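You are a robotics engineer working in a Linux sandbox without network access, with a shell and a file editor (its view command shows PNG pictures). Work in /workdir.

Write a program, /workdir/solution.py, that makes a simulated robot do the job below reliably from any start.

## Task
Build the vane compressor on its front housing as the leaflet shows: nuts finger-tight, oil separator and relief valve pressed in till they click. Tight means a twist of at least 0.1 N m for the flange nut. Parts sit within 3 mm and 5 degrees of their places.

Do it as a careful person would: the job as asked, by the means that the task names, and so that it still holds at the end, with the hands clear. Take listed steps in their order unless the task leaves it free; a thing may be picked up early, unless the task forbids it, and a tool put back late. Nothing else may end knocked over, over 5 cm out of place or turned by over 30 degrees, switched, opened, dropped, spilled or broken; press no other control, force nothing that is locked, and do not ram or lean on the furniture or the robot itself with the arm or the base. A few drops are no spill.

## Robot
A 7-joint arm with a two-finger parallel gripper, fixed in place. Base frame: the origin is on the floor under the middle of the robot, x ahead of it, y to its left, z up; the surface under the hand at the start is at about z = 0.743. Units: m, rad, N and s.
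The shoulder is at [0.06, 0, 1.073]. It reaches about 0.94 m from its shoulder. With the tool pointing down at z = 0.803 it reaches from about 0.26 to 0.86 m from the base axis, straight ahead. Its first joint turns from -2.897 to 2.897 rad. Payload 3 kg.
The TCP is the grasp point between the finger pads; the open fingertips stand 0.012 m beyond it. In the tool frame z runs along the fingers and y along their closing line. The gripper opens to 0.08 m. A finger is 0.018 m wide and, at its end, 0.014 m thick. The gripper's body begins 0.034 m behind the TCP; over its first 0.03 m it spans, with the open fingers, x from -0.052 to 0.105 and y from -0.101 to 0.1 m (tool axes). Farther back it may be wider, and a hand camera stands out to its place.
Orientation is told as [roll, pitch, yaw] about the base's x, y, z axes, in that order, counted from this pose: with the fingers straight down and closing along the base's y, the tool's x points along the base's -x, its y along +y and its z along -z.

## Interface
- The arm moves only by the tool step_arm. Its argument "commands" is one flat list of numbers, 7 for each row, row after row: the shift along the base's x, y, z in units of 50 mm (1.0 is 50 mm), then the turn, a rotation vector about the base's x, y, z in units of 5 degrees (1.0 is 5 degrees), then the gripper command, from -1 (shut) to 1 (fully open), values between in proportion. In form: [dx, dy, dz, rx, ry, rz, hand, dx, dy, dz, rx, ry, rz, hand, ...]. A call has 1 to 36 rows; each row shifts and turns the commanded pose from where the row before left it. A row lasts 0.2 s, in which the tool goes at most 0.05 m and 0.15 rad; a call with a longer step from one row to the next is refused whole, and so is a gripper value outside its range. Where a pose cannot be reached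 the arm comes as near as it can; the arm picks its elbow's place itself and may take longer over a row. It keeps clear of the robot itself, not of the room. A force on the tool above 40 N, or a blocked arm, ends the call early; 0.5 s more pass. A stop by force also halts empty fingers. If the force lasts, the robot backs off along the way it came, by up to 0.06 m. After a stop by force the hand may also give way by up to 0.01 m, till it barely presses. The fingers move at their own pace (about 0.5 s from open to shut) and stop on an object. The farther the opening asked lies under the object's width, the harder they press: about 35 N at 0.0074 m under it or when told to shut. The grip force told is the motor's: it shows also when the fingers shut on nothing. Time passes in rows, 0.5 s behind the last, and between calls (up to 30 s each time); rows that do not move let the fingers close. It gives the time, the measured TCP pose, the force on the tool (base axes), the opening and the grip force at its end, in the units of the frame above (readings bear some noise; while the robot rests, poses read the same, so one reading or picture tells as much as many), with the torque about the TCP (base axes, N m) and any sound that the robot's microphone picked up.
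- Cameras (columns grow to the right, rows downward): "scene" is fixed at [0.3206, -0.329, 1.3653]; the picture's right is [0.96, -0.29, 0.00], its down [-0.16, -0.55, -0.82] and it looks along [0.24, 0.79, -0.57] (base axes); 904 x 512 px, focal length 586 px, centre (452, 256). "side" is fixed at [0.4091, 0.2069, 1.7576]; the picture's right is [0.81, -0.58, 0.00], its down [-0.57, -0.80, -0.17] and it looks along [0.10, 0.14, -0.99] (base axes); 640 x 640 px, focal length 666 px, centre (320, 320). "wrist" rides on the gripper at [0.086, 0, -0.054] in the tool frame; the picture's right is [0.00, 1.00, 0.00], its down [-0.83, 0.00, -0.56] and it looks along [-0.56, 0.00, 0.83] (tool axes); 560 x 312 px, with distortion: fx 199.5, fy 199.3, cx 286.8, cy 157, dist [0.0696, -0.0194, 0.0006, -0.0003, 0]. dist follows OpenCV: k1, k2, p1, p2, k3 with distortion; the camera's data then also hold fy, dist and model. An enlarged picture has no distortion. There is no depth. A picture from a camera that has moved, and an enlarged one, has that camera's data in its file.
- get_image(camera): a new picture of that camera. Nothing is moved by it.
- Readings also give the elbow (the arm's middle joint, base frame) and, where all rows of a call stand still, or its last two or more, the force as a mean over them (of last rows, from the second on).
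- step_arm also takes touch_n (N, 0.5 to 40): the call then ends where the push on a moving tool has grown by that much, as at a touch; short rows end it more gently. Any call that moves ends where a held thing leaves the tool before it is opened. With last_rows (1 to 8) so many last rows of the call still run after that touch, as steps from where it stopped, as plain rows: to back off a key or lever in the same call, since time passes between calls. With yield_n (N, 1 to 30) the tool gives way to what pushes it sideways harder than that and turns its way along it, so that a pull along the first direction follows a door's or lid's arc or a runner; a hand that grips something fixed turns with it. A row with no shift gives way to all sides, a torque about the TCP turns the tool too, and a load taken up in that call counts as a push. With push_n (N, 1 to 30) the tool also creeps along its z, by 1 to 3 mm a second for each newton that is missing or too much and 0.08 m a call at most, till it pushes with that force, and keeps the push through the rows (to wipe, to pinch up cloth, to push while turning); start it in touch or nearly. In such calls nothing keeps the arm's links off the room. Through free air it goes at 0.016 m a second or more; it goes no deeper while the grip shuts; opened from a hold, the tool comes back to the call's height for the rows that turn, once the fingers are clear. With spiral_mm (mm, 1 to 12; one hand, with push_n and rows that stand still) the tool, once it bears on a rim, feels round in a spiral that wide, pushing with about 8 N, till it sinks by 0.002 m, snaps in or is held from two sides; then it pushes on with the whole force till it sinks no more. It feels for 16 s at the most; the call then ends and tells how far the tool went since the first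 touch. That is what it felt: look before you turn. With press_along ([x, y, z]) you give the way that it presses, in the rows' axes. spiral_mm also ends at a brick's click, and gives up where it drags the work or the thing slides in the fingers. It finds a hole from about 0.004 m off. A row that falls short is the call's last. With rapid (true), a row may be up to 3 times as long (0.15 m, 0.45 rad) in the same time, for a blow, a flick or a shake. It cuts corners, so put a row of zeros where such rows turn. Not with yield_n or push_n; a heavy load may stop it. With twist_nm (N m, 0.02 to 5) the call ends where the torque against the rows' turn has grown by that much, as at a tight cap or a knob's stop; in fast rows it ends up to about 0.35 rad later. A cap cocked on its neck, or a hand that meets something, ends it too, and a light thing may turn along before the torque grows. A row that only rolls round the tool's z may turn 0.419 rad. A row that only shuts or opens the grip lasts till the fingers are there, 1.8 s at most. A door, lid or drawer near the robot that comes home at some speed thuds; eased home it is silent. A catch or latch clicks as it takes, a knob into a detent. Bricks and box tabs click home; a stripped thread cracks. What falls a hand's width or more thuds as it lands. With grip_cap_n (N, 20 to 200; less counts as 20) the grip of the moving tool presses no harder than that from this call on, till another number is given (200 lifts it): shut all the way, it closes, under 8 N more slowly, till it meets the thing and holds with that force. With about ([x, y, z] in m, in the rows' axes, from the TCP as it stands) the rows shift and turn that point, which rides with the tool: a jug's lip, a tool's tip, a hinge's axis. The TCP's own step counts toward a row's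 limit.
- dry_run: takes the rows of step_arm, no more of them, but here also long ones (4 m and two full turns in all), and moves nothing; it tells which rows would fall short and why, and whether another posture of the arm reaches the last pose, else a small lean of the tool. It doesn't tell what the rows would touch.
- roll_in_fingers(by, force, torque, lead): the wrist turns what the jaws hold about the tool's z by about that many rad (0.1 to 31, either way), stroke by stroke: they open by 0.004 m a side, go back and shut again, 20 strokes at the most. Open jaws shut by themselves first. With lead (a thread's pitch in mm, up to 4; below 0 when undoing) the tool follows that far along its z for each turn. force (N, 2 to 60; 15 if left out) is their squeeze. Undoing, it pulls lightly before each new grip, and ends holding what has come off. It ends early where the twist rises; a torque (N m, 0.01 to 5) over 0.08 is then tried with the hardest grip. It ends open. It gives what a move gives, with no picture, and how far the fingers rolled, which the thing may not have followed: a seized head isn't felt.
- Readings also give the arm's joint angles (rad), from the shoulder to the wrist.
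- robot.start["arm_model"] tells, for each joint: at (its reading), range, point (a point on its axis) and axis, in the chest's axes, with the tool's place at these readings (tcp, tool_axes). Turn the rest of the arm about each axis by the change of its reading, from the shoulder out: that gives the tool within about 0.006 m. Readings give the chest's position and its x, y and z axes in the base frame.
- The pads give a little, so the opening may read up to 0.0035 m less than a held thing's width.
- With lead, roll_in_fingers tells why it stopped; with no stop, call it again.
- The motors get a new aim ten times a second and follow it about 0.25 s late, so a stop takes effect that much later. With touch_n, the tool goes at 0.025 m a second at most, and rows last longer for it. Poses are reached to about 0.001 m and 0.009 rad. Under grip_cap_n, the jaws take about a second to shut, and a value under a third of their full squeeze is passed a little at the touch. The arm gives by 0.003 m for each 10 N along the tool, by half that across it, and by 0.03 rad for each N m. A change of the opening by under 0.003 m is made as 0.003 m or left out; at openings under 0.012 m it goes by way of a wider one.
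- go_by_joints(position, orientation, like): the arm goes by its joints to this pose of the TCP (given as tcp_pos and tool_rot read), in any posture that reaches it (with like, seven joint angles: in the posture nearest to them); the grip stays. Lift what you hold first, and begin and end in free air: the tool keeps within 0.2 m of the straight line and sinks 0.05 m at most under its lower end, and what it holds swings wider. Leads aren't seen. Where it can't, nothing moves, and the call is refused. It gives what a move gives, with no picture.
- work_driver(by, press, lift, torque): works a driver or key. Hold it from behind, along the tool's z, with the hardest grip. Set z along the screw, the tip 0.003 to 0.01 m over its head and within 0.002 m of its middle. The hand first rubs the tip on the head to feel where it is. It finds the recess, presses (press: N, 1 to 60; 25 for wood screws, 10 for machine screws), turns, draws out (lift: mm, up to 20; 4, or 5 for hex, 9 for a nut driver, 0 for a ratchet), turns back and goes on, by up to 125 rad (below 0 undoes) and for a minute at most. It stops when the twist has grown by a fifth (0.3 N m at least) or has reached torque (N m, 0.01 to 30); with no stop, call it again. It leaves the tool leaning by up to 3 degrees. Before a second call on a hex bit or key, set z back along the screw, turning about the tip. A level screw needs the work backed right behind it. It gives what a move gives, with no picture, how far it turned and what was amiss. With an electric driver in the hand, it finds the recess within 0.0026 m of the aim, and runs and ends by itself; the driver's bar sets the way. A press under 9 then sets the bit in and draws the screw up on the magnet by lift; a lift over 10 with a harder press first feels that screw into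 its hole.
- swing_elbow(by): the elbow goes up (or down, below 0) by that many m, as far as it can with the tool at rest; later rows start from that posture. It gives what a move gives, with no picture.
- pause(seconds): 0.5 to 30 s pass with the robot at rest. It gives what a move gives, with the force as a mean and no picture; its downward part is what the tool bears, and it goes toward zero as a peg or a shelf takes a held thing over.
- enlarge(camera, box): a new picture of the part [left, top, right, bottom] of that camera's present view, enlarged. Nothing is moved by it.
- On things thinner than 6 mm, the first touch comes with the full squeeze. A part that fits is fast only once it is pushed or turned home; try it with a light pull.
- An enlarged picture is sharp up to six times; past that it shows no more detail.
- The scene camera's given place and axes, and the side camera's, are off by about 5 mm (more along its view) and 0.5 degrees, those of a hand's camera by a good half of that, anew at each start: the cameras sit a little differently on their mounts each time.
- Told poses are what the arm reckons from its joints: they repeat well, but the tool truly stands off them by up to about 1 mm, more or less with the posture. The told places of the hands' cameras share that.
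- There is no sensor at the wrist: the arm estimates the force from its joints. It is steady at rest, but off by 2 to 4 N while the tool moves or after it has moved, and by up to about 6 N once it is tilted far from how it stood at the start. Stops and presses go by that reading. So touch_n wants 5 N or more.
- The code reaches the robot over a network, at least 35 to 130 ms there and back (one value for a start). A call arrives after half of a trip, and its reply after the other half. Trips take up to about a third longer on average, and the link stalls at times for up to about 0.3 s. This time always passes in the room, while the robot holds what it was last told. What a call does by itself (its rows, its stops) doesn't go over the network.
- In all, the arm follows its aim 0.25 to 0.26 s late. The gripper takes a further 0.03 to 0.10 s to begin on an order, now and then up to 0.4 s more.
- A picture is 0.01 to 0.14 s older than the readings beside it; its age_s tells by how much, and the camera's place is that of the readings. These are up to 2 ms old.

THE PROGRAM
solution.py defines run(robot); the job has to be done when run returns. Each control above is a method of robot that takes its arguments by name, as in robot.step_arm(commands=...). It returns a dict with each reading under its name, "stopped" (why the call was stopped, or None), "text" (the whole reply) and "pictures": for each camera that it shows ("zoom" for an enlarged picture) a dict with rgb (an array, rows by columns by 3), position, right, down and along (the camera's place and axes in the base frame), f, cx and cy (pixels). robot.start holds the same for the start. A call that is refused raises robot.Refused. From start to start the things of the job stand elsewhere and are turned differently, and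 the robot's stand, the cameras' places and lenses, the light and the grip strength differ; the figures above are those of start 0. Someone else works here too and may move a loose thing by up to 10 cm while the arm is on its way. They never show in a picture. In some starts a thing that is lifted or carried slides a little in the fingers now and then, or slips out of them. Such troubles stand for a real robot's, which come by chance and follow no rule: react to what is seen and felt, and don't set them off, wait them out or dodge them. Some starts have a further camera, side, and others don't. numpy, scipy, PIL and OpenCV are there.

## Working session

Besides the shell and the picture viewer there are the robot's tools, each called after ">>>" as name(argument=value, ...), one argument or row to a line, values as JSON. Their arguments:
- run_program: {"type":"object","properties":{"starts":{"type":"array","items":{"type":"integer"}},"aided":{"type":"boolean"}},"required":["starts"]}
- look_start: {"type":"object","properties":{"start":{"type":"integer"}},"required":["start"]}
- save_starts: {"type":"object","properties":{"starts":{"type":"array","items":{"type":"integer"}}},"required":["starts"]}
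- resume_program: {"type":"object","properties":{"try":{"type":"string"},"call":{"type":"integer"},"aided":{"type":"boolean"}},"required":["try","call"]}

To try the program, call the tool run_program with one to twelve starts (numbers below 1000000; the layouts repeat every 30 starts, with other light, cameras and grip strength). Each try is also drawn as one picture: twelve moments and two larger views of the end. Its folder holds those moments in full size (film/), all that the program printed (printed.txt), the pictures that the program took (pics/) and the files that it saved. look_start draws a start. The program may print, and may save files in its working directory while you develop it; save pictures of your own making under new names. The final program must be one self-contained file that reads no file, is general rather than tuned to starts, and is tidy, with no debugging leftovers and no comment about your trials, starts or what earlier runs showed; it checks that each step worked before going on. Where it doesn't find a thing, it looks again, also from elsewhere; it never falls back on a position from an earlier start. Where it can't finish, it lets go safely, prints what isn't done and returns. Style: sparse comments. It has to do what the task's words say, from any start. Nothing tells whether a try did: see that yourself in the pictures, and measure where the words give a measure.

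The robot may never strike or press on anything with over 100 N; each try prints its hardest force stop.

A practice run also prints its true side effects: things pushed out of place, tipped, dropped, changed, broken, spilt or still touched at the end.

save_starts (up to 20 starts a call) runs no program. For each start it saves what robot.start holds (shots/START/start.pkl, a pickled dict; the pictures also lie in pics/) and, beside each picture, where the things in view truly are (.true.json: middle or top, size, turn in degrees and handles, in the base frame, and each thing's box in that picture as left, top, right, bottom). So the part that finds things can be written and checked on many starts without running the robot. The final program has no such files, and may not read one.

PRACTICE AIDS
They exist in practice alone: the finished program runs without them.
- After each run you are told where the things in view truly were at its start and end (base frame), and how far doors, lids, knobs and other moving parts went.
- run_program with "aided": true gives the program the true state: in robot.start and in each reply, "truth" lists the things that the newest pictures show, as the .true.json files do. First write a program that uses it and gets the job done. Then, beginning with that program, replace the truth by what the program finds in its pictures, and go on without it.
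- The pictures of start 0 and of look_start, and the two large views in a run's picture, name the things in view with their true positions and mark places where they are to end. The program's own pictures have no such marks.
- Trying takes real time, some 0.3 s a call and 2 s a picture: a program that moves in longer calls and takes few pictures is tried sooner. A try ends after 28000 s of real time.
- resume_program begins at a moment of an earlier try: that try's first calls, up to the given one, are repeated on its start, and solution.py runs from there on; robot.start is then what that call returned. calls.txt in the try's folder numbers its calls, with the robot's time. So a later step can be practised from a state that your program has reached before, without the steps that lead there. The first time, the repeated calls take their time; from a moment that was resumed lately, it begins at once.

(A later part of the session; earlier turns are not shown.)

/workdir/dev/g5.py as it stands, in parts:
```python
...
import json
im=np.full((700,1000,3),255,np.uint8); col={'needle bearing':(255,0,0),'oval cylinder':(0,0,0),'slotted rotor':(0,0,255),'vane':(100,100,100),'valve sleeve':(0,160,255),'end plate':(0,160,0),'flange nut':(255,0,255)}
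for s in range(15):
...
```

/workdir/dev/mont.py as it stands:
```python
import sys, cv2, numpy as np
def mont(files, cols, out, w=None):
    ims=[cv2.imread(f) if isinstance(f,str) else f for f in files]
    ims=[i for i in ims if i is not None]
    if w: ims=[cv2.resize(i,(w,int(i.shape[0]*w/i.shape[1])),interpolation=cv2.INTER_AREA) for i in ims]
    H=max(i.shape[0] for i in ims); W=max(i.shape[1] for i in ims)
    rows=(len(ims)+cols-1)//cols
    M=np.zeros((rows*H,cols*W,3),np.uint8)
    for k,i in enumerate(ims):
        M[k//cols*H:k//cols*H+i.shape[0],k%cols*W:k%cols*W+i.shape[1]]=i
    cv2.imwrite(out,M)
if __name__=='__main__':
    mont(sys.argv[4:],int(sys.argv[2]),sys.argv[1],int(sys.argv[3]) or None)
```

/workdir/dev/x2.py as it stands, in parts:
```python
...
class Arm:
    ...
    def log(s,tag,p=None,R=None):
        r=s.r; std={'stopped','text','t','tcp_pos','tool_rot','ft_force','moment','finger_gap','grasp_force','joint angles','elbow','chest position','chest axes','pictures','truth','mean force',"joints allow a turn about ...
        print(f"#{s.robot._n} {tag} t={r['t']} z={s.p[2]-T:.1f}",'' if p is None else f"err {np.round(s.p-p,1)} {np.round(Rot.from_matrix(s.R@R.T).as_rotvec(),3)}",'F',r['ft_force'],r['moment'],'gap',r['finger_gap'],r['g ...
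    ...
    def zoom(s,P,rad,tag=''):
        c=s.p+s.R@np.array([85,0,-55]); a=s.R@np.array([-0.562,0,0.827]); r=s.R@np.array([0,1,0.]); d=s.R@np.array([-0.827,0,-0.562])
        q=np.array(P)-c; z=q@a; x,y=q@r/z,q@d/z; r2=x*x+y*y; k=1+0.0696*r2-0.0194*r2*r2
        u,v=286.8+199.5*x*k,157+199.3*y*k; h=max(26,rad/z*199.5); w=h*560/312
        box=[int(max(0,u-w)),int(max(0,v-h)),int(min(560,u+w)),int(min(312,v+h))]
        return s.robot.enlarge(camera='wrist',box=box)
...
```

View /tmp/m.png

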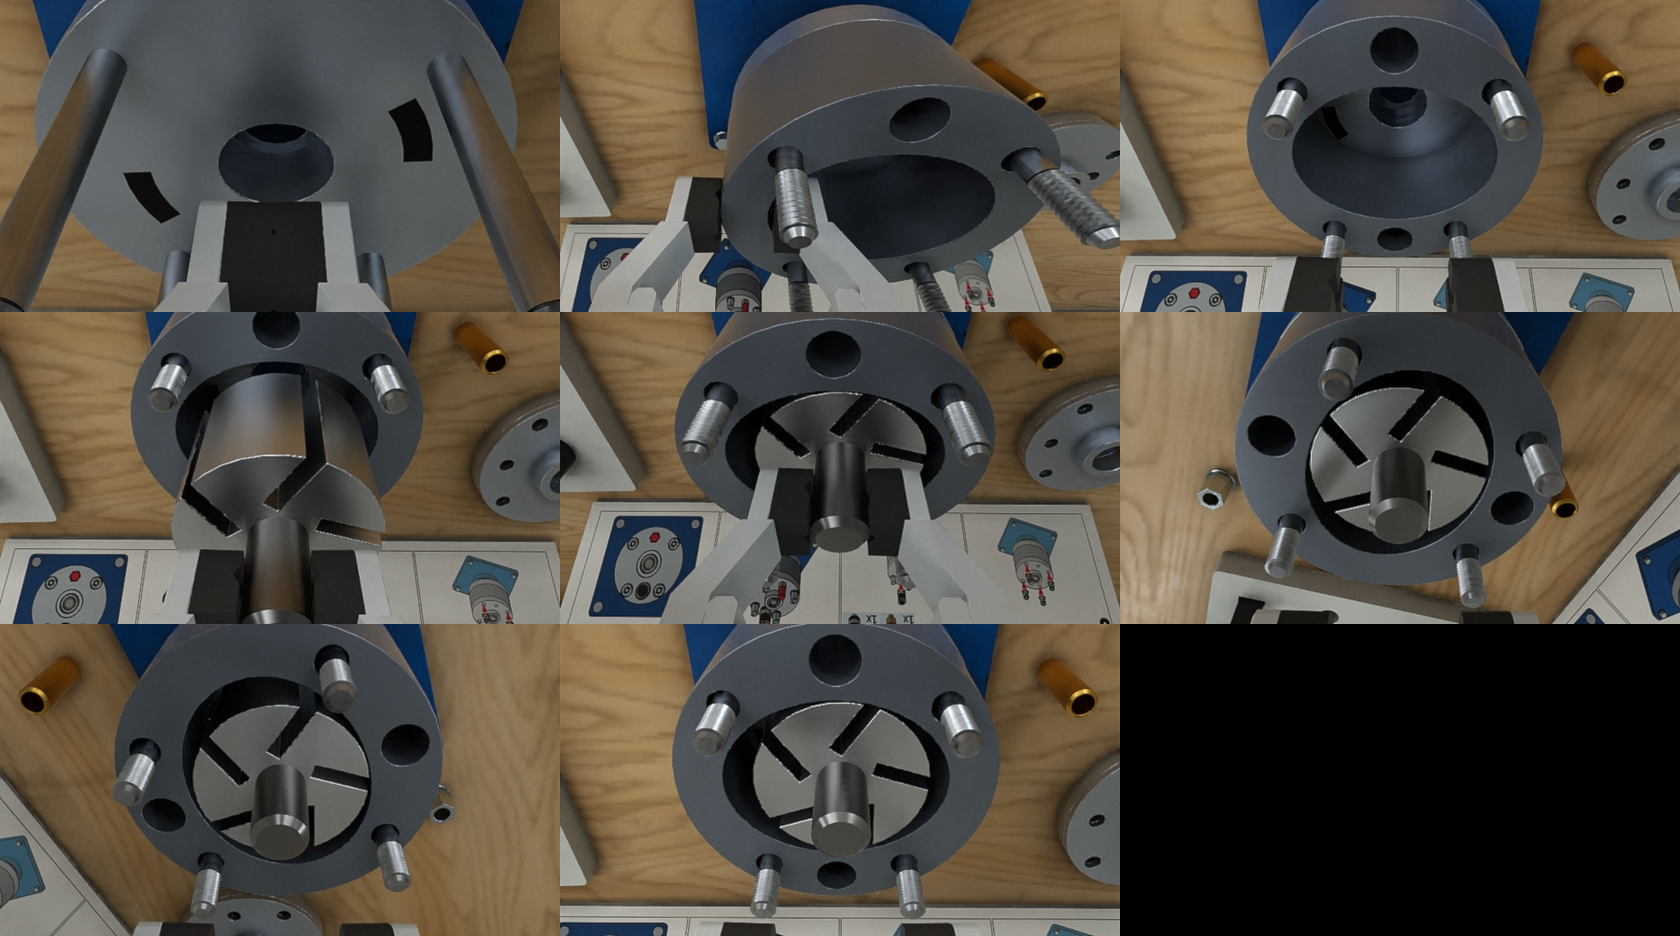

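```bash
cd /workdir
mkdir -p src && cat > src/a_core.py <<'EOF'
"""Builds the vane compressor. Lengths are in mm, poses are 4x4 matrices in the base frame."""
import itertools
from functools import cached_property

import cv2
import numpy as np
from scipy.spatial import cKDTree
from scipy.spatial.transform import Rotation

DEG = np.pi / 180
EX, EY, EZ = np.eye(3)
norm = np.linalg.norm


def unit(v):
    return v / (norm(v, axis=-1, keepdims=True) + 1e-12)


def shift(x=0.0, y=0.0, z=0.0):
    pose = np.eye(4)
    pose[:3, 3] = x, y, z
    return pose


def turn(vector):
    pose = np.eye(4)
    pose[:3, :3] = cv2.Rodrigues(np.asarray(vector, float))[0]
    return pose


def spin(angle):
    return turn(EZ * angle)


def placed(pose, point):
    pose = pose.copy()
    pose[:3, 3] = point
    return pose


def inv(pose):
    back = np.eye(4)
    back[:3, :3] = pose[:3, :3].T
    back[:3, 3] = -pose[:3, 3] @ pose[:3, :3]
    return back


def apply(pose, points):
    return np.asarray(points) @ pose[:3, :3].T + pose[:3, 3]


def between(a, b):
    """Rotation vector that turns pose a into pose b."""
    return Rotation.from_matrix(b[:3, :3] @ a[:3, :3].T).as_rotvec()


def swing(a, b):
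    """Shortest rotation vector that takes direction a to direction b."""
    axis = np.cross(a, b)
    return unit(axis) * np.arctan2(norm(axis), np.dot(a, b))


def heading(v):
    return np.arctan2(v[1], v[0])


def polar(radius, angle):
    return np.array([radius * np.cos(angle), radius * np.sin(angle), 0.0])


def wrap(angle):
    return (angle + np.pi) % (2 * np.pi) - np.pi


def ramp(x, zero, one):
    return np.clip((x - zero) / (one - zero), 0, 1)


def lattice(*axes):
    return np.stack(np.meshgrid(*axes, indexing='ij'), -1).reshape(-1, len(axes))
EOF
cat > src/b_parts.py <<'EOF'


# ---------------------------------------------------------------- shapes

STEEL, BLACK, RED, BRASS, BLUE, PALE, WOOD, UNPAINTED = range(8)
STUDS = [polar(41, a * DEG) for a in (55, 125, 220, 320)]
FACE_HEIGHT = 62.0
STUD_TOP = 61.0


def line_edge(a, b, step, radius=0.0, weight=1.0):
    """Edge samples as rows of point, tangent, rounding radius and weight."""
    a, b = np.array(a, float), np.array(b, float)
    n = max(1, round(norm(b - a) / step))
    points = a + (np.arange(n)[:, None] + 0.5) / n * (b - a)
    return np.hstack([points, np.tile([*unit(b - a), radius, weight], (n, 1))])


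class Lathe:
    """Body of revolution; the profile lists (radius, z) from the bottom up."""

    def __init__(self, profile, paint=STEEL, at=np.eye(4), stretch=1.0, weight=1.0):
        self.r, self.z = np.array(profile, float).T
        self.paint, self.at, self.stretch, self.weight = paint, at, stretch, weight
        wide = self.r.max() * stretch
        self.corners = lattice([-wide, wide], [-wide, wide], self.z[[0, -1]])

    def distance(self, x, y, z):
        side = np.hypot(x / self.stretch, y) - np.interp(z, self.z, self.r)
        return np.maximum(side, np.maximum(self.z[0] - z, z - self.z[-1]))

    def edges(self, step):
        for r, z in zip(self.r, self.z):
            a = np.linspace(0, 2 * np.pi, max(14, int(2 * np.pi * r / step)), endpoint=False)
            c, s, o = np.cos(a), np.sin(a), np.zeros_like(a)
            tangent = unit(np.c_[-s * self.stretch, c, o])
            yield np.c_[r * c * self.stretch, r * s, o + z, tangent, o, o + 1]
        for k in np.flatnonzero(np.diff(self.r) == 0):
            if self.stretch == 1:
                yield line_edge(EZ * self.z[k], EZ * self.z[k + 1], step, self.r[k])


class Box:
    def __init__(self, low, high, paint=STEEL, at=np.eye(4), radius=0.0, weight=1.0):
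        self.half = np.subtract(high, low) / 2 - radius
        self.at = at @ shift(*np.add(low, high) / 2)
        self.paint, self.radius, self.weight = paint, radius, weight
        self.corners = lattice(*[[-1, 1]] * 3) * (self.half + radius)

    def distance(self, *xyz):
        q = [abs(v) - h for v, h in zip(xyz, self.half)]
        outside = np.sqrt(sum(np.maximum(v, 0) ** 2 for v in q))
        return outside + np.minimum(np.maximum.reduce(q), 0) - self.radius

    def edges(self, step):
        for a, b in itertools.combinations(lattice(*[[-1, 1]] * 3), 2):
            if (a != b).sum() == 1:
                yield line_edge(a * self.half, b * self.half, step, self.radius)


class Hexagon:
    def __init__(self, flats, low, high, paint=STEEL, at=np.eye(4), weight=1.0):
        self.half, self.low, self.high = flats / 2, low, high
        self.paint, self.at, self.weight = paint, at, weight
        self.ring = [polar(self.half / np.cos(30 * DEG), k * 60 * DEG) for k in range(7)]
        self.corners = np.array([p + EZ * z for p in self.ring for z in (low, high)])

    def distance(self, x, y, z):
        side = np.maximum(abs(y), abs(y) / 2 + abs(x) * np.cos(30 * DEG)) - self.half
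        return np.maximum(side, np.maximum(self.low - z, z - self.high))

    def edges(self, step):
        for a, b in zip(self.ring, self.ring[1:]):
            yield line_edge(a + EZ * self.low, a + EZ * self.high, step * 2)
            for z in (self.low, self.high):
                yield line_edge(a + EZ * z, b + EZ * z, step)


class Shape:
    """Solids less holes. fold: turns about z that look alike (0: any); two_way: either end may be up."""

    def __init__(self, name, solids, holes=(), fold=1, two_way=False):
        self.name, self.solids, self.holes = name, list(solids), list(holes)
        self.fold, self.two_way = fold, two_way
        corners = np.vstack([apply(s.at, s.corners) for s in self.solids])
        self.low, self.high = corners.min(0), corners.max(0)
        self.middle = (self.low + self.high) / 2
        self.size = (self.high - self.low).max()
        self.radius = norm(self.high - self.low) / 2
        self.aspects = {}

    @staticmethod
    def distances(bodies, points):
        return [b.distance(*np.moveaxis(apply(inv(b.at), points), -1, 0)) for b in bodies]

    def distance(self, points):
        solid = np.minimum.reduce(self.distances(self.solids, points))
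        return np.maximum.reduce([solid] + [-d for d in self.distances(self.holes, points)])

    @cached_property
    def edges(self):
        rows = []
        for body in self.solids + self.holes:
            for e in body.edges(self.size ** 0.75 / 9):
                if body.weight and not (body in self.holes and e[0, 6]):
                    rows.append(np.c_[apply(body.at, e[:, :3]), e[:, 3:6] @ body.at[:3, :3].T,
                                      e[:, 6], e[:, 7] * body.weight])
        rows = np.vstack(rows)
        return np.vstack([rows, rows[rows[:, 6] > 0] * [1, 1, 1, 1, 1, 1, -1, 1]])

    @cached_property
    def skin(self):
        """Surface samples in random order, as rows of point, normal and paint."""
        step = np.clip(self.size / 80, 0.9, 4.0)
        points = lattice(*[np.arange(a - step / 3, b + step, step) for a, b in zip(self.low, self.high)])
        points = np.vstack([c[abs(self.distance(c)) < step / 2] for c in np.array_split(points, 20)])
        normals = unit(np.column_stack([self.distance(points + e) - self.distance(points - e)
                                        for e in np.eye(3) * 0.02]))
        points -= normals * self.distance(points)[:, None]
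        paints = np.array([s.paint for s in self.solids])[np.argmin(self.distances(self.solids, points), 0)]
        return np.random.default_rng(0).permutation(np.c_[points, normals, paints])

    def hides(self, points, eye):
        """Which points this shape hides from the eye, all in its own frame."""
        rays = unit(eye - points)
        mid = ((self.middle - points) * rays).sum(1)
        half = np.sqrt(np.maximum(self.radius ** 2 - ((self.middle - points) ** 2).sum(1) + mid ** 2, 0))
        near, far = np.maximum(mid - half, 0), mid + half
        hidden = (half > 0) & (far > 0)
        if hidden.any():
            steps = near[hidden, None] + (far - near)[hidden, None] * np.linspace(0, 1, 28) ** 1.7
            probes = points[hidden, None] + rays[hidden, None] * steps[..., None]
            hidden[hidden] = self.distance(probes.reshape(-1, 3)).reshape(steps.shape).min(1) < -0.12
        return hidden

    def aspect(self, eye):
        """Edge and skin samples that show from about this eye."""
        ray = eye - self.middle
        key = (*np.round(unit(ray) * 16), round(np.log(norm(ray)) * 5))
        if key not in self.aspects:
            points = outline(self.edges, eye)
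            real = abs(self.distance(points)) < 0.1
            edges = self.edges[real][~self.hides(points[real], eye)]
            skin = self.skin[:700]
            skin = skin[((unit(eye - skin[:, :3]) * skin[:, 3:6]).sum(1) > 0.3) & (skin[:, 6] != UNPAINTED)]
            self.aspects[key] = edges, skin[~self.hides(skin[:, :3], eye)]
        return self.aspects[key]

    def twins(self, count=24):
        """Poses in which the shape covers itself."""
        n = self.fold or count
        poses = [spin(2 * np.pi * k / n) for k in range(n)]
        if self.two_way:
            poses += [p @ shift(z=self.high[2]) @ turn(EY * np.pi) for p in poses]
        return poses


def outline(edges, eye):
    """Moves the samples of rounded edges to where the eye sees their rim."""
    return edges[:, :3] + edges[:, 6:7] * unit(np.cross(edges[:, 3:6], eye - edges[:, :3]))


def rod(radius, low, high, paint=STEEL, where=(0, 0), **more):
    return Lathe([(radius, low), (radius, high)], paint, shift(*where), **more)


def arc_mark(angle):
    return Box((27, -7.9, -1), (32.5, 7.9, 0.3), BLACK, spin(angle), weight=0)


SLEEVE_HOLES = [(0, 39.6), (0, -39.6)]
SEPARATOR_PORT, VALVE_PORT = (0, 34), (0, -35)
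LEAFLET_LEAN = 27 * DEG

HOUSING = Shape(
    'front housing',
    [rod(50, -14, 0), rod(30, -52, -14, BLUE, weight=0), Box((-70, -65, -62), (70, 65, -52), BLUE, weight=0.5),
     arc_mark(20 * DEG), arc_mark(200 * DEG)]
    + [rod(3.65, 0, 46, UNPAINTED, p) for p in STUDS]
    + [Lathe([(4, 46), (4, 60), (3, STUD_TOP)], STEEL, shift(*p)) for p in STUDS]
    + [rod(7, -52, -46, STEEL, p, weight=0) for p in lattice([-59, 59], [-54, 54])],
    [rod(12.2, -16, 0.01)])
BEARING = Shape(
    'needle bearing', [Lathe([(11.1, 0), (12, 0.9), (12, 14.6), (11.1, 15.5)])],
    [Lathe([(8.95, -0.01), (8.25, 0.7), (8.25, 14.8), (8.95, 15.51)])], fold=0, two_way=True)
CYLINDER = Shape(
    'oval cylinder', [rod(49.9, 0, 40)],
    [rod(28, -0.01, 40.01, stretch=1.25)] + [rod(4.5, -0.01, 40.01, where=p) for p in STUDS]
    + [rod(6.85, -0.01, 40.01, where=p) for p in SLEEVE_HOLES], two_way=True)
ROTOR = Shape(
    'slotted rotor',
    [rod(7, 0, 14, BLACK), rod(8, 14, 38), rod(27.4, 38, 77.5), Lathe([(8, 77.5), (8, 102.2), (6.2, 104)])],
    [Box((8, 5.7, 37.99), (30, 10.3, 77.51), at=spin(k * 72 * DEG), weight=2) for k in range(5)], fold=5)
VANE = Shape('vane', [Box((-8, -2, 0), (8, 2, 39.4), BLACK, radius=0.9)], fold=2, two_way=True)
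SLEEVE = Shape(
    'valve sleeve', [Lathe([(5.5, 0), (6.5, 1), (6.5, 38.4), (5.5, 39.4)], BRASS)],
    [rod(4.75, -0.01, 39.41)], fold=0, two_way=True)
PLATE = Shape(
    'end plate', [rod(50, 0, 14), rod(18, 14, 25.5)],
    [rod(12.25, 10, 25.51), rod(9, -0.01, 10.01, weight=0), rod(5.8, -0.01, 14.01, where=SEPARATOR_PORT),
     rod(4.25, -0.01, 14.01, where=VALVE_PORT)] + [rod(4.5, -0.01, 14.01, where=p) for p in STUDS])
NUT = Shape('flange nut', [rod(8.5, 0, 2.3), Hexagon(12.9, 2.3, 18)], [rod(4.4, -0.01, 18.01)], fold=6)
VALVE = Shape(
    'relief valve',
    [rod(4, 0, 8, UNPAINTED), Hexagon(14, 8, 18, UNPAINTED, weight=0.5), Lathe([(7, 18), (7, 36.5), (5.5, 38)], RED)],
    fold=6)
SEPARATOR = Shape(
    'oil separator',
    [rod(5.5, 0, 8, UNPAINTED), rod(11, 8, 16, BLACK), rod(11, 16, 23, UNPAINTED),
     Lathe([(11, 23), (11, 41.5), (8.5, 44)], BLACK)], fold=0)
TRAY = Shape(
    'tray', [Box((-83, -73, 0), (113, 74, 18), PALE), rod(17, 18, 41, BLACK, (67.6, 31.5))],
    [rod(7, 5, 18.01, where=p) for p in ((-7.2, 8.3), (-7.6, 52.4))])
LEAFLET = Shape('leaflet', [Box((-210, 0, 0), (210, 3, 297), PALE, turn(-EX * LEAFLET_LEAN))])
EOF
cat > src/c_vision.py <<'EOF'


# ---------------------------------------------------------------- vision

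RESTING = np.array([30, 30, 0.05, 1e-3, 1e-3, 1.0])
LOOSE = np.array([30, 30, 8, 0.3, 0.3, 1.0])
BINS = 8


class View:
    """One undistorted picture. mount corrects the told camera pose; screens are (shape, pose) in the way."""

    def __init__(self, picture, mount=None, screens=()):
        self.rgb = np.asarray(picture['rgb'], np.uint8)
        self.told = shift(*np.array(picture['position']) * 1000)
        axes = np.column_stack([picture[k] for k in ('right', 'down', 'along')])
        self.told[:3, :3] = Rotation.from_matrix(axes).as_matrix()
        self.mount = np.eye(4) if mount is None else mount
        self.f, self.centre = picture['f'], np.array([picture['cx'], picture['cy']]) - 0.5
        self.extent = np.array(self.rgb.shape[1::-1])
        self.screens = list(screens)
        self.layer_cache = {}

    @property
    def pose(self):
        return self.told @ self.mount

    @property
    def eye(self):
        return self.pose[:3, 3]

    def project(self, points):
        q = apply(inv(self.pose), points)
        return q[..., :2] / np.maximum(q[..., 2:], 1) * self.f + self.centre

    def shows(self, pixels, margin=2):
        return ((pixels > margin) & (pixels < self.extent - 1 - margin)).all(-1)

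    def at_height(self, pixel, z):
        ray = self.pose[:3, :3] @ np.append((pixel - self.centre) / self.f, 1)
        return self.eye + ray * (z - self.eye[2]) / min(ray[2], -1e-3)

    def pixel_size(self, point):
        return max(apply(inv(self.pose), point)[2], 1) / self.f

    @cached_property
    def gradients(self):
        return structure(self.rgb, 0.8)

    @cached_property
    def paints(self):
        return paint_maps(cv2.GaussianBlur(self.rgb, (0, 0), 0.7))

    def layers(self, level):
        """Edge maps by direction, then paint maps, of the picture shrunk by sqrt(2) ** level."""
        if level not in self.layer_cache:
            scale = 2 ** (-level / 2)
            rgb = cv2.resize(self.rgb, None, fx=scale, fy=scale, interpolation=cv2.INTER_AREA)
            tensor = structure(rgb, 0.5)
            maps = np.array([edge_strength(tensor, polar(1, np.pi * k / BINS)) for k in range(BINS)], np.float32)
            maps = np.array([cv2.GaussianBlur(m / (m + 5), (0, 0), 0.6) for m in maps])
            maps -= 0.5 * np.roll(maps, BINS // 2, 0)
            self.layer_cache[level] = np.concatenate([maps, paint_maps(rgb)])
        return self.layer_cache[level]

    def features(self, shape, pose, screens=None):
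        """Edge and skin samples of a shape that this view can see, in the shape's frame."""
        eye = apply(inv(pose), self.eye)
        edges, skin = shape.aspect(eye)
        rays = unit(skin[:, :3] - eye)
        mirrored = rays - 2 * skin[:, 3:6] * (rays * skin[:, 3:6]).sum(1, keepdims=True)
        # Steel looks grey only where it mirrors the ceiling.
        skin = skin[(skin[:, 6] != STEEL) | (mirrored @ pose[2, :3] > 0.2)]
        if screens is not None:
            points = apply(pose, np.vstack([outline(edges, eye), skin[:, :3]]))
            points += unit(self.eye - points) * 1.5
            seen = self.shows(self.project(points))
            for other, where in self.screens + list(screens):
                seen[seen] = ~other.hides(apply(inv(where), points[seen]), apply(inv(where), self.eye))
            edges, skin = edges[seen[:len(edges)]], skin[seen[len(edges):]]
        return edges, skin

    def trace(self, edges, pose):
        """Points, pixels and pixel normals of edge samples."""
        points = apply(pose, outline(edges, apply(inv(pose), self.eye)))
        pixels = self.project(points)
        along = unit(self.project(points + 0.1 * edges[:, 3:6] @ pose[:3, :3].T) - pixels)
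        return points, pixels, along[:, ::-1] * [1, -1]

    def probe(self, pixels, normals, spread):
        """Offset to the picture's edges near each pixel, and how well they agree with it."""
        steps = np.arange(-np.ceil(5 * spread) - 1, np.ceil(5 * spread) + 2) / 2
        at = (pixels[:, None] + normals[:, None] * steps[:, None]).astype(np.float32)
        tensor = cv2.remap(self.gradients, at[..., 0], at[..., 1], cv2.INTER_CUBIC)
        g = edge_strength(tensor, normals[:, None])
        left, mid, right = g[:, :-2], g[:, 1:-1], g[:, 2:]
        offset = steps[1:-1] + np.clip(0.25 * (right - left) / np.maximum(2 * mid - left - right, 1e-3), -1, 1)
        weight = (mid > left) * (mid >= right) * mid ** 2 / (mid ** 2 + 9) * np.exp(-0.5 * (offset / spread) ** 2)
        pull = weight ** 2 * np.sqrt(mid)
        return (pull * offset).sum(1) / (pull.sum(1) + 1e-9), weight.max(1)


def structure(rgb, blur):
    image = cv2.GaussianBlur(np.sqrt(rgb.astype(np.float32) + 6) * 16, (0, 0), blur)
    gx, gy = (cv2.Scharr(image, -1, *d, scale=1 / 32) for d in ((1, 0), (0, 1)))
    return np.dstack([(gx * gx).sum(2), (gx * gy).sum(2), (gy * gy).sum(2)])


def edge_strength(tensor, normal):
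    xx, xy, yy = np.moveaxis(tensor, -1, 0)
    across = xx * normal[..., 0] ** 2 + 2 * xy * normal[..., 0] * normal[..., 1] + yy * normal[..., 1] ** 2
    return np.sqrt(np.maximum(across - 3 * abs(xx + yy - across), 0))


def paint_maps(rgb):
    r, g, b = np.moveaxis(np.log(rgb.astype(np.float32) + 6), -1, 0)
    value, warm, red = rgb.max(2).astype(np.float32), r - b, r - g
    grey = ramp(warm, 0.55, 0.35) * ramp(warm, -0.7, -0.45)
    return np.array([
        grey * ramp(value, 30, 50),
        ramp(value, 75, 50) * ramp(abs(warm), 0.8, 0.5),
        ramp(red, 0.7, 1.0) * ramp(g - b, 0.7, 0.4),
        ramp(g - b, 0.7, 0.95) * ramp(red, -0.1, 0.05),
        ramp(warm, -0.5, -0.9),
        grey * ramp(value, 60, 90),
        ramp(warm, 0.35, 0.5) * ramp(g - b, 0.95, 0.8) * ramp(red, 0.6, 0.5) * ramp(red, 0.08, 0.16)
        * ramp(value, 35, 50)], np.float32)


def refine(shape, pose, views, slack=RESTING, frame=np.eye(4), screens=(), spread=1.5, mount=None):
    """Draws the shape onto the pictures' edges. slack: how far it may shift and turn, in the axes of frame."""
    axes = frame[:3, :3]
    prior = 1 / np.r_[slack, [3, 3, 4, 0.01, 0.01, 0.01]] ** 2
    moved = np.zeros(12)
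    for k, width in enumerate(np.r_[np.geomspace(spread, 0.25, 9), 0.2, 0.2]):
        if k % 4 == 0:
            samples = [view.features(shape, pose, screens)[0] for view in views]
        pivot = apply(pose, shape.middle)
        normal, rhs = np.diag(prior), -prior * moved
        for view, edges in zip(views, samples):
            if len(edges) < 5:
                continue
            points, pixels, normals = view.trace(edges, pose)
            sigma = np.clip(width / view.pixel_size(pivot), 0.8, 16)
            offset, weight = view.probe(pixels, normals, sigma)
            q = apply(inv(view.pose), points)
            in_camera = np.c_[normals, -(normals * q[:, :2]).sum(1) / q[:, 2]] * view.f / q[:, 2:]
            in_base = in_camera @ view.pose[:3, :3].T
            jacobian = np.c_[in_base @ axes, np.cross(points - pivot, in_base) @ axes,
                             np.c_[-in_camera, np.cross(in_camera, q)] * (mount is not None)]
            weight = weight * edges[:, 7] / sigma ** 2
            normal += jacobian.T @ (jacobian * weight[:, None])
            rhs += jacobian.T @ (offset * weight)
        step = np.linalg.solve(normal, rhs)
        moved += step
        pose = shift(*pivot + axes @ step[:3]) @ turn(axes @ step[3:6]) @ shift(*-pivot) @ pose
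        if mount is not None:
            mount[:] = mount @ shift(*step[6:9]) @ turn(step[9:])
    return pose


def evidence(shape, pose, views, screens=()):
    """Shares of the shape's edges and paint that the pictures confirm, and the share of it in sight."""
    sums = np.zeros(5)
    for view in views:
        edges, skin = view.features(shape, pose, screens)
        sums[4] += view.features(shape, pose)[0][:, 7].sum()
        if len(edges):
            _, pixels, normals = view.trace(edges, pose)
            spread = np.clip(0.22 / view.pixel_size(apply(pose, shape.middle)), 0.8, 8)
            sums[:2] += view.probe(pixels, normals, spread)[1] @ edges[:, 7], edges[:, 7].sum()
        u, v = np.round(view.project(apply(pose, skin[:, :3]))).astype(int).T
        sums[2:4] += view.paints[skin[:, 6].astype(int), v, u].sum(), len(skin)
    return sums[0] / (sums[1] + 3), sums[2] / (sums[3] + 0.5), sums[1] / (sums[4] + 1)


def match(shape, pose, views, screens=()):
    edges, paint, _ = evidence(shape, pose, views, screens)
    return edges * (0.3 + 0.7 * ramp(paint, 0.1, 0.6))


def scan(shape, view, stances, around, reach, keep=4):
    """Slides the shape, in each stance (a pose over the origin), across the picture; best poses first."""
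    height = np.mean([apply(s, shape.middle)[2] for s in stances])
    middle = view.at_height(view.extent / 2, height)
    wanted = np.clip(shape.size / 45, 0.55, 6.0)
    level = max(0, round(2 * np.log2(wanted / view.pixel_size(middle))))
    scale = 2 ** (-level / 2)
    half = int(np.clip(0.05 * view.f * scale, 5, 16))
    pad = 2 * half + 1
    layers = np.pad(view.layers(level), ((0, 0), (pad, pad), (pad, pad)))
    _, rows, columns = layers.shape
    slides = lattice(*[np.arange(-half, half + 1)] * 2)
    offsets = slides @ [1, columns]
    main_paint = BINS + np.bincount(shape.skin[:, 6].astype(int))[:UNPAINTED].argmax()
    found = []
    for pixel in lattice(*[np.arange(half, n * scale + half, pad) / scale for n in view.extent]):
        spot = view.at_height(pixel, height)
        size = view.pixel_size(spot) / scale
        if norm(spot[:2] - around[:2]) > reach + 2 * half * size:
            continue
        u, v = (pixel * scale).astype(int) + pad
        r = int(half + 0.5 * shape.size / size)
        if layers[main_paint, max(v - r, 0):v + r, max(u - r, 0):u + r].sum() < 0.03 * (shape.size / size) ** 2:
            continue
        best = []
        for stance in stances:
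            centre = apply(stance, shape.middle)
            pose = shift(*view.at_height(pixel, centre[2]) - centre) @ stance
            edges, skin = view.features(shape, pose)
            edges, skin = edges[::len(edges) // 130 + 1], skin[:30]
            _, pixels, normals = view.trace(edges, pose)
            layer = np.r_[np.round(heading(normals.T) / np.pi * BINS) % BINS, BINS + skin[:, 6]]
            pixels = np.vstack([pixels, view.project(apply(pose, skin[:, :3]))])
            cells = np.clip(np.round((pixels + 0.5) * scale - 0.5) + pad, half, [columns - half - 1, rows - half - 1])
            index = (layer * rows * columns + cells @ [1, columns]).astype(int)
            weights = np.r_[edges[:, 7] / (edges[:, 7].sum() + 1), np.full(len(skin), 0.3 / (len(skin) + 1))]
            scores = weights.astype(np.float32) @ layers.take(index[:, None] + offsets)
            k = scores.argmax()
            spot = view.at_height(pixel + slides[k] / scale, centre[2])
            if norm(spot[:2] - around[:2]) < reach:
                best.append((scores[k], spot, shift(*spot - centre) @ stance))
        found += sorted(best, key=lambda c: -c[0])[:6]
    chosen = []
    for score, spot, pose in sorted(found, key=lambda c: -c[0]):
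        if len(chosen) < keep and score > 0.22 and all(
                norm(spot - s) > 0.3 * shape.size or norm(between(pose, p)) > 0.6 for s, p in chosen):
            chosen.append((spot, pose))
    return [pose for _, pose in chosen]


def headings(shape, stance, fold=1):
    """The stance at every heading that looks different."""
    span = np.ptp(apply(stance, shape.skin[:300, :3])[:, :2], axis=0).max()
    count = int(np.ceil(min(60, span * 1.5) / fold)) if fold else 1
    return [spin(2 * np.pi * k / count / max(fold, 1)) @ stance for k in range(count)]


def upright(shape, z):
    return headings(shape, shift(z=z), shape.fold)


def detect(shape, view, stances, around, reach, slack=RESTING, screens=(), keep=4):
    """Scored poses of the shape in one picture, best first."""
    poses = [refine(shape, p, [view], slack, screens=screens, spread=max(1.0, shape.size / 35))
             for p in scan(shape, view, stances, around, reach, keep)]
    return sorted(((match(shape, p, [view], screens), p) for p in poses), key=lambda c: -c[0])
EOF
cat > dev/lib.py <<'EOF'
import os
os.environ['OMP_NUM_THREADS']=os.environ['OPENBLAS_NUM_THREADS']='1'
import glob, json, sys, time, pickle
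sys.path.insert(0,'/workdir/dev')
for _f in sorted(glob.glob('/workdir/src/*.py')): exec(compile(open(_f).read(),_f,'exec'))
from mont import mont
np.set_printoptions(suppress=True,linewidth=200,precision=2)
def load(fn,mount=None):
    d=json.load(open(fn[:-4]+'.json')); d['rgb']=cv2.imread(fn)[...,::-1].copy(); v=View(d,mount); v.fn=fn; return v
def draw(v,items,k=1,screens=(),text=''):
    im=cv2.resize(v.rgb[...,::-1].copy(),None,fx=k,fy=k,interpolation=cv2.INTER_CUBIC)
    for i,(shape,pose) in enumerate(items):
        e,s=v.features(shape,pose,screens)
        for u in v.trace(e,pose)[1]: cv2.circle(im,tuple(int(x) for x in np.clip(((u+.5)*k-.5)*16,-1e6,1e6)),9,[(0,255,0),(255,0,255),(255,255,0),(0,0,255)][i%4],-1,cv2.LINE_AA,4)
    if text: cv2.putText(im,text,(4,16),0,.5,(0,0,0),3); cv2.putText(im,text,(4,16),0,.5,(0,255,255),1)
    return im
def desc(p): return f"({p[0,3]:.1f},{p[1,3]:.1f},{p[2,3]:.1f}) yaw {heading(p[:,0])/DEG:.1f} tilt {np.arccos(np.clip(p[2,2],-1,1))/DEG:.1f}"
M0=shift(1.1,-1.41,3.76)@turn(-np.array([.12,.08,.49])*.01)
def truth(n):
    out={}
    for f in glob.glob(f'/workdir/shots/{n}/pics/*.true.json'):
        for t in json.load(open(f))['things']: out[(t['name'],tuple(t['centre']))]=t
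    return list(out.values())
EOF
cat > dev/t1.py <<'EOF'
from lib import *
ims=[]
for n in range(15):
    v=load(f'shots/{n}/pics/000_scene.png'); t=time.time()
    d=detect(HOUSING,v,upright(HOUSING,743+62),np.array([0,0,0]),950,slack=np.array([30,30,10,.01,.01,1]))
    print(n,round(time.time()-t,1),[(round(s,2),desc(p)) for s,p in d[:3]])
    ims.append(draw(v,[(HOUSING,d[0][1])]))
mont(ims,3,'/tmp/m.png',640)
EOF
python3 dev/t1.py
```

```text
0 6.8 [(np.float64(0.57), '(571.1,384.2,807.7) yaw -57.2 tilt 0.4'), (np.float64(0.45), '(569.3,379.8,810.4) yaw -153.2 tilt 0.5'), (np.float64(0.4), '(569.1,379.1,811.1) yaw 106.5 tilt 1.0')]
1 6.9 [(np.float64(0.6), '(606.7,-183.6,807.3) yaw -101.9 tilt 0.7'), (np.float64(0.51), '(602.6,-185.8,811.7) yaw 162.9 tilt 0.4'), (np.float64(0.46), '(604.5,-184.9,809.3) yaw -1.9 tilt 0.4')]
2 1.5 [(np.float64(0.59), '(705.4,-24.8,794.9) yaw -87.9 tilt 0.2'), (np.float64(0.51), '(702.6,-29.2,798.6) yaw 177.0 tilt 0.5'), (np.float64(0.43), '(708.3,-20.8,790.6) yaw 92.1 tilt 1.2')]
3 6.3 [(np.float64(0.6), '(498.3,618.0,810.3) yaw -39.8 tilt 0.5'), (np.float64(0.47), '(494.0,618.5,815.6) yaw -133.6 tilt 0.4'), (np.float64(0.46), '(492.6,618.5,817.9) yaw 57.1 tilt 0.2')]
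4 5.4 [(np.float64(0.59), '(614.9,164.7,801.9) yaw -75.9 tilt 0.4'), (np.float64(0.46), '(610.5,167.2,806.3) yaw -173.8 tilt 0.7'), (np.float64(0.41), '(616.0,163.9,799.0) yaw 102.5 tilt 0.8')]
5 0.7 [(np.float64(0.52), '(721.3,244.8,795.5) yaw -76.8 tilt 0.3'), (np.float64(0.43), '(723.3,250.7,787.8) yaw 103.3 tilt 1.7'), (np.float64(0.41), '(720.5,238.0,801.7) yaw 13.0 tilt 0.6')]
6 3.1 [(np.float64(0.68), '(657.3,-27.3,805.1) yaw -103.0 tilt 0.5'), (np.float64(0.55), '(656.4,-26.0,807.0) yaw -7.8 tilt 0.7'), (np.float64(0.49), '(655.9,-25.0,808.8) yaw 162.3 tilt 0.8')]
7 1.5 [(np.float64(0.55), '(536.3,510.3,800.6) yaw -50.3 tilt 0.6'), (np.float64(0.48), '(536.0,507.9,801.8) yaw -145.9 tilt 0.9'), (np.float64(0.43), '(536.2,506.2,803.3) yaw 115.6 tilt 0.4')]
8 1.9 [(np.float64(0.61), '(563.9,443.1,807.8) yaw -46.7 tilt 0.9'), (np.float64(0.5), '(566.7,436.3,813.1) yaw -141.5 tilt 0.6'), (np.float64(0.45), '(559.7,454.4,796.8) yaw 133.6 tilt 1.4')]
9 1.0 [(np.float64(0.64), '(520.7,571.3,797.9) yaw -44.9 tilt 0.6'), (np.float64(0.43), '(519.9,577.9,789.0) yaw 136.3 tilt 0.9'), (np.float64(0.32), '(517.7,582.6,793.6) yaw -123.8 tilt 1.0')]
10 1.5 [(np.float64(0.65), '(637.5,-124.5,784.9) yaw -104.4 tilt 0.1'), (np.float64(0.54), '(635.5,-121.0,789.5) yaw -9.7 tilt 0.1'), (np.float64(0.44), '(636.4,-123.1,786.4) yaw 72.9 tilt 0.3')]
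11 0.8 [(np.float64(0.59), '(631.1,380.0,807.0) yaw -57.4 tilt 1.1'), (np.float64(0.49), '(631.8,388.5,797.2) yaw 122.5 tilt 0.9'), (np.float64(0.48), '(631.2,381.7,804.0) yaw -153.0 tilt 0.5')]
12 0.7 [(np.float64(0.58), '(527.2,563.4,795.4) yaw -40.0 tilt 0.6'), (np.float64(0.44), '(527.1,556.5,800.6) yaw 58.1 tilt 1.0'), (np.float64(0.38), '(525.6,549.6,806.8) yaw 144.7 tilt 0.7')]
13 0.7 [(np.float64(0.61), '(671.0,125.0,799.2) yaw -86.7 tilt 0.2'), (np.float64(0.53), '(668.7,121.7,802.2) yaw 178.4 tilt 0.7'), (np.float64(0.46), '(670.5,124.6,799.0) yaw 3.3 tilt 0.8')]
14 0.8 [(np.float64(0.66), '(663.8,-93.6,806.8) yaw -91.6 tilt 0.8'), (np.float64(0.52), '(661.6,-96.0,809.7) yaw 173.3 tilt 0.6'), (np.float64(0.5), '(661.0,-97.2,811.3) yaw 74.4 tilt 0.1')]
```

```bash
cd /workdir && cat > dev/t2.py <<'EOF'
from lib import *
ims=[]; T=743
fs=sorted(glob.glob('runs/003_start0/pics/*zoom.png'))
for f in fs[::2]:
    v=load(f,M0); t=time.time(); res=[]
    for sh,z in [(HOUSING,62),(CYLINDER,0),(PLATE,0),(BEARING,0),(NUT,0),(ROTOR,0),(SLEEVE,0),(VANE,5),(VALVE,10),(SEPARATOR,10),(TRAY,0)]:
        d=detect(sh,v,upright(sh,T+z),v.eye,400,keep=3)
        if d: res.append((d[0][0],sh,d[0][1]))
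    res.sort(key=lambda c:-c[0])
    print(f[-12:],round(time.time()-t,1))
    for s,sh,p in res[:4]: print('    ',sh.name,round(s,2),np.array(evidence(sh,p,[v])),desc(p))
    ims.append(draw(v,[(sh,p) for s,sh,p in res if s>0.4]))
mont(ims,3,'/tmp/m.png')
EOF
python3 dev/t2.py
```

```text
005_zoom.png 22.6
     end plate 0.73 [0.73 0.96 0.67] (542.9,583.4,743.0) yaw 29.7 tilt 0.0
     valve sleeve 0.62 [0.62 0.65 0.99] (512.8,473.1,743.0) yaw -90.8 tilt 0.0
     oil separator 0.53 [0.53 0.79 0.99] (568.2,384.6,753.0) yaw 24.1 tilt 0.0
     vane 0.51 [0.51 0.73 0.99] (622.6,388.6,748.0) yaw 10.6 tilt 0.0
010_zoom.png 12.1
     vane 0.75 [0.75 0.95 0.74] (640.0,202.5,748.0) yaw 35.1 tilt 0.0
     front housing 0.68 [0.68 0.87 0.94] (565.3,385.8,805.0) yaw -57.7 tilt 0.1
     valve sleeve 0.6 [0.6  0.78 0.99] (667.7,410.4,743.0) yaw 24.5 tilt 0.0
     flange nut 0.57 [0.57 0.96 1.  ] (562.9,257.5,743.0) yaw 21.3 tilt 0.0
017_zoom.png 12.9
     oval cylinder 0.84 [0.84 0.99 0.94] (389.8,523.9,742.9) yaw -11.7 tilt 0.1
     vane 0.32 [0.32 0.95 0.99] (399.7,503.7,748.0) yaw 76.1 tilt 0.0
     needle bearing 0.25 [0.25 0.57 1.  ] (404.9,578.3,743.0) yaw 13.5 tilt 0.0
     flange nut 0.19 [0.19 0.64 1.  ] (434.6,492.2,743.0) yaw 21.9 tilt 0.0
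023_zoom.png 8.5
     oval cylinder 0.85 [0.85 0.99 0.97] (389.6,524.1,743.0) yaw -11.7 tilt 0.0
     valve sleeve 0.71 [0.71 0.92 0.23] (513.4,473.3,743.0) yaw 7.4 tilt 0.0
     flange nut 0.62 [0.62 0.95 1.  ] (464.1,441.4,743.0) yaw -11.3 tilt 0.0
     needle bearing 0.58 [0.58 0.64 1.  ] (472.9,645.5,743.0) yaw -101.2 tilt 0.0
031_zoom.png 10.0
     end plate 0.83 [0.83 0.94 0.94] (542.9,583.5,743.0) yaw 29.6 tilt 0.0
     needle bearing 0.68 [0.73 0.55 0.76] (472.4,645.3,743.0) yaw -26.3 tilt 0.0
     vane 0.29 [0.29 0.8  0.99] (539.6,578.7,748.0) yaw 132.3 tilt 0.0
     oil separator 0.25 [0.27 0.54 0.99] (536.0,578.5,753.0) yaw 46.5 tilt 0.0
036_zoom.png 6.0
     end plate 0.82 [0.82 0.92 1.  ] (542.9,583.5,742.9) yaw 29.6 tilt 0.0
     vane 0.3 [0.38 0.46 0.74] (616.0,669.0,748.0) yaw 39.1 tilt 0.0
     needle bearing 0.25 [0.26 0.55 1.  ] (578.8,466.1,743.0) yaw -167.0 tilt 0.0
     flange nut 0.21 [0.21 0.75 1.  ] (613.8,659.3,743.0) yaw 2.1 tilt 0.0
044_zoom.png 0.8
     needle bearing 0.72 [0.86 0.49 1.  ] (283.5,574.2,743.0) yaw -0.4 tilt 0.0
     vane 0.52 [0.52 0.65 0.99] (278.6,568.5,748.0) yaw 167.1 tilt 0.0
     flange nut 0.22 [0.33 0.36 1.  ] (284.7,575.1,743.0) yaw 41.0 tilt 0.0
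     oil separator 0.12 [0.25 0.24 0.82] (280.3,569.5,753.0) yaw 26.9 tilt 0.0
049_zoom.png 0.8
     needle bearing 0.84 [0.84 0.6  1.  ] (283.2,573.8,743.0) yaw 8.1 tilt 0.0
     flange nut 0.23 [0.24 0.59 1.  ] (288.1,574.0,743.0) yaw 40.7 tilt 0.0
     vane 0.21 [0.39 0.28 0.73] (279.5,577.0,748.0) yaw 92.2 tilt 0.0
     oil separator 0.13 [0.27 0.21 0.72] (269.6,572.1,753.0) yaw -0.1 tilt 0.0
057_zoom.png 0.2
     flange nut 0.77 [0.77 0.95 1.  ] (414.9,365.0,743.0) yaw 63.8 tilt 0.0
     vane 0.21 [0.3  0.38 0.99] (410.0,359.5,748.0) yaw 167.7 tilt 0.0
     needle bearing 0.15 [0.21 0.41 1.  ] (412.2,363.1,743.0) yaw -8.2 tilt 0.0
062_zoom.png 0.5
     flange nut 0.77 [0.77 0.95 1.  ] (414.6,365.2,743.0) yaw 3.5 tilt 0.0
     needle bearing 0.09 [0.13 0.38 1.  ] (411.4,364.6,743.0) yaw -7.4 tilt 0.0
070_zoom.png 14.7
     slotted rotor 0.76 [0.76 0.87 1.  ] (494.6,78.2,743.0) yaw 64.7 tilt 0.0
     flange nut 0.62 [0.62 0.97 0.73] (563.2,257.4,743.0) yaw 23.2 tilt 0.0
     vane 0.32 [0.32 0.71 0.99] (501.7,83.5,748.0) yaw 44.9 tilt 0.0
     needle bearing 0.24 [0.24 1.   1.  ] (530.2,83.3,743.0) yaw 14.3 tilt 0.0
076_zoom.png 9.9
     slotted rotor 0.75 [0.75 0.9  1.  ] (494.4,78.3,743.0) yaw 64.8 tilt 0.0
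     vane 0.56 [0.56 0.8  0.99] (524.7,51.6,748.0) yaw -4.4 tilt 0.0
     oil separator 0.28 [0.34 0.47 0.99] (517.0,52.2,753.0) yaw -46.3 tilt 0.0
     flange nut 0.27 [0.27 0.98 1.  ] (547.7,47.3,743.0) yaw 16.1 tilt 0.0
083_zoom.png 1.3
     vane 0.66 [0.66 0.94 0.99] (662.6,170.9,748.0) yaw 33.1 tilt 0.0
     flange nut 0.19 [0.19 0.98 0.99] (682.8,132.3,743.0) yaw 35.5 tilt 0.0
     oil separator 0.18 [0.2  0.52 0.69] (689.6,133.2,753.0) yaw -0.0 tilt 0.0
     slotted rotor 0.17 [0.17 0.87 0.55] (655.1,184.8,743.0) yaw 73.7 tilt 0.0
089_zoom.png 1.5
     vane 0.67 [0.67 0.91 0.84] (650.6,190.1,748.0) yaw 46.2 tilt 0.0
     tray 0.53 [0.53 0.84 0.11] (739.6,212.3,743.0) yaw -145.5 tilt 0.0
     flange nut 0.19 [0.19 0.85 0.95] (703.5,145.0,743.0) yaw 17.8 tilt 0.0
     oil separator 0.16 [0.16 0.63 0.99] (657.9,170.9,753.0) yaw -102.9 tilt 0.0
097_zoom.png 33.2
     tray 0.81 [0.81 0.85 0.78] (710.2,203.2,743.0) yaw 34.1 tilt 0.0
     vane 0.68 [0.68 0.89 0.99] (955.5,71.2,748.0) yaw 154.6 tilt 0.0
     oil separator 0.67 [0.67 0.97 0.99] (780.0,198.2,753.0) yaw -29.0 tilt 0.0
     relief valve 0.65 [0.65 0.68 0.99] (728.9,163.0,753.0) yaw 65.6 tilt 0.0
102_zoom.png 10.3
     oil separator 0.69 [0.69 0.95 0.99] (780.4,197.7,753.0) yaw -6.1 tilt 0.0
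     relief valve 0.66 [0.66 0.82 0.99] (729.3,162.6,753.0) yaw 5.1 tilt 0.0
     vane 0.66 [0.66 0.88 0.99] (648.3,192.4,748.0) yaw 37.4 tilt 0.0
     tray 0.64 [0.64 0.83 0.87] (710.4,202.7,743.0) yaw 34.2 tilt 0.0
```

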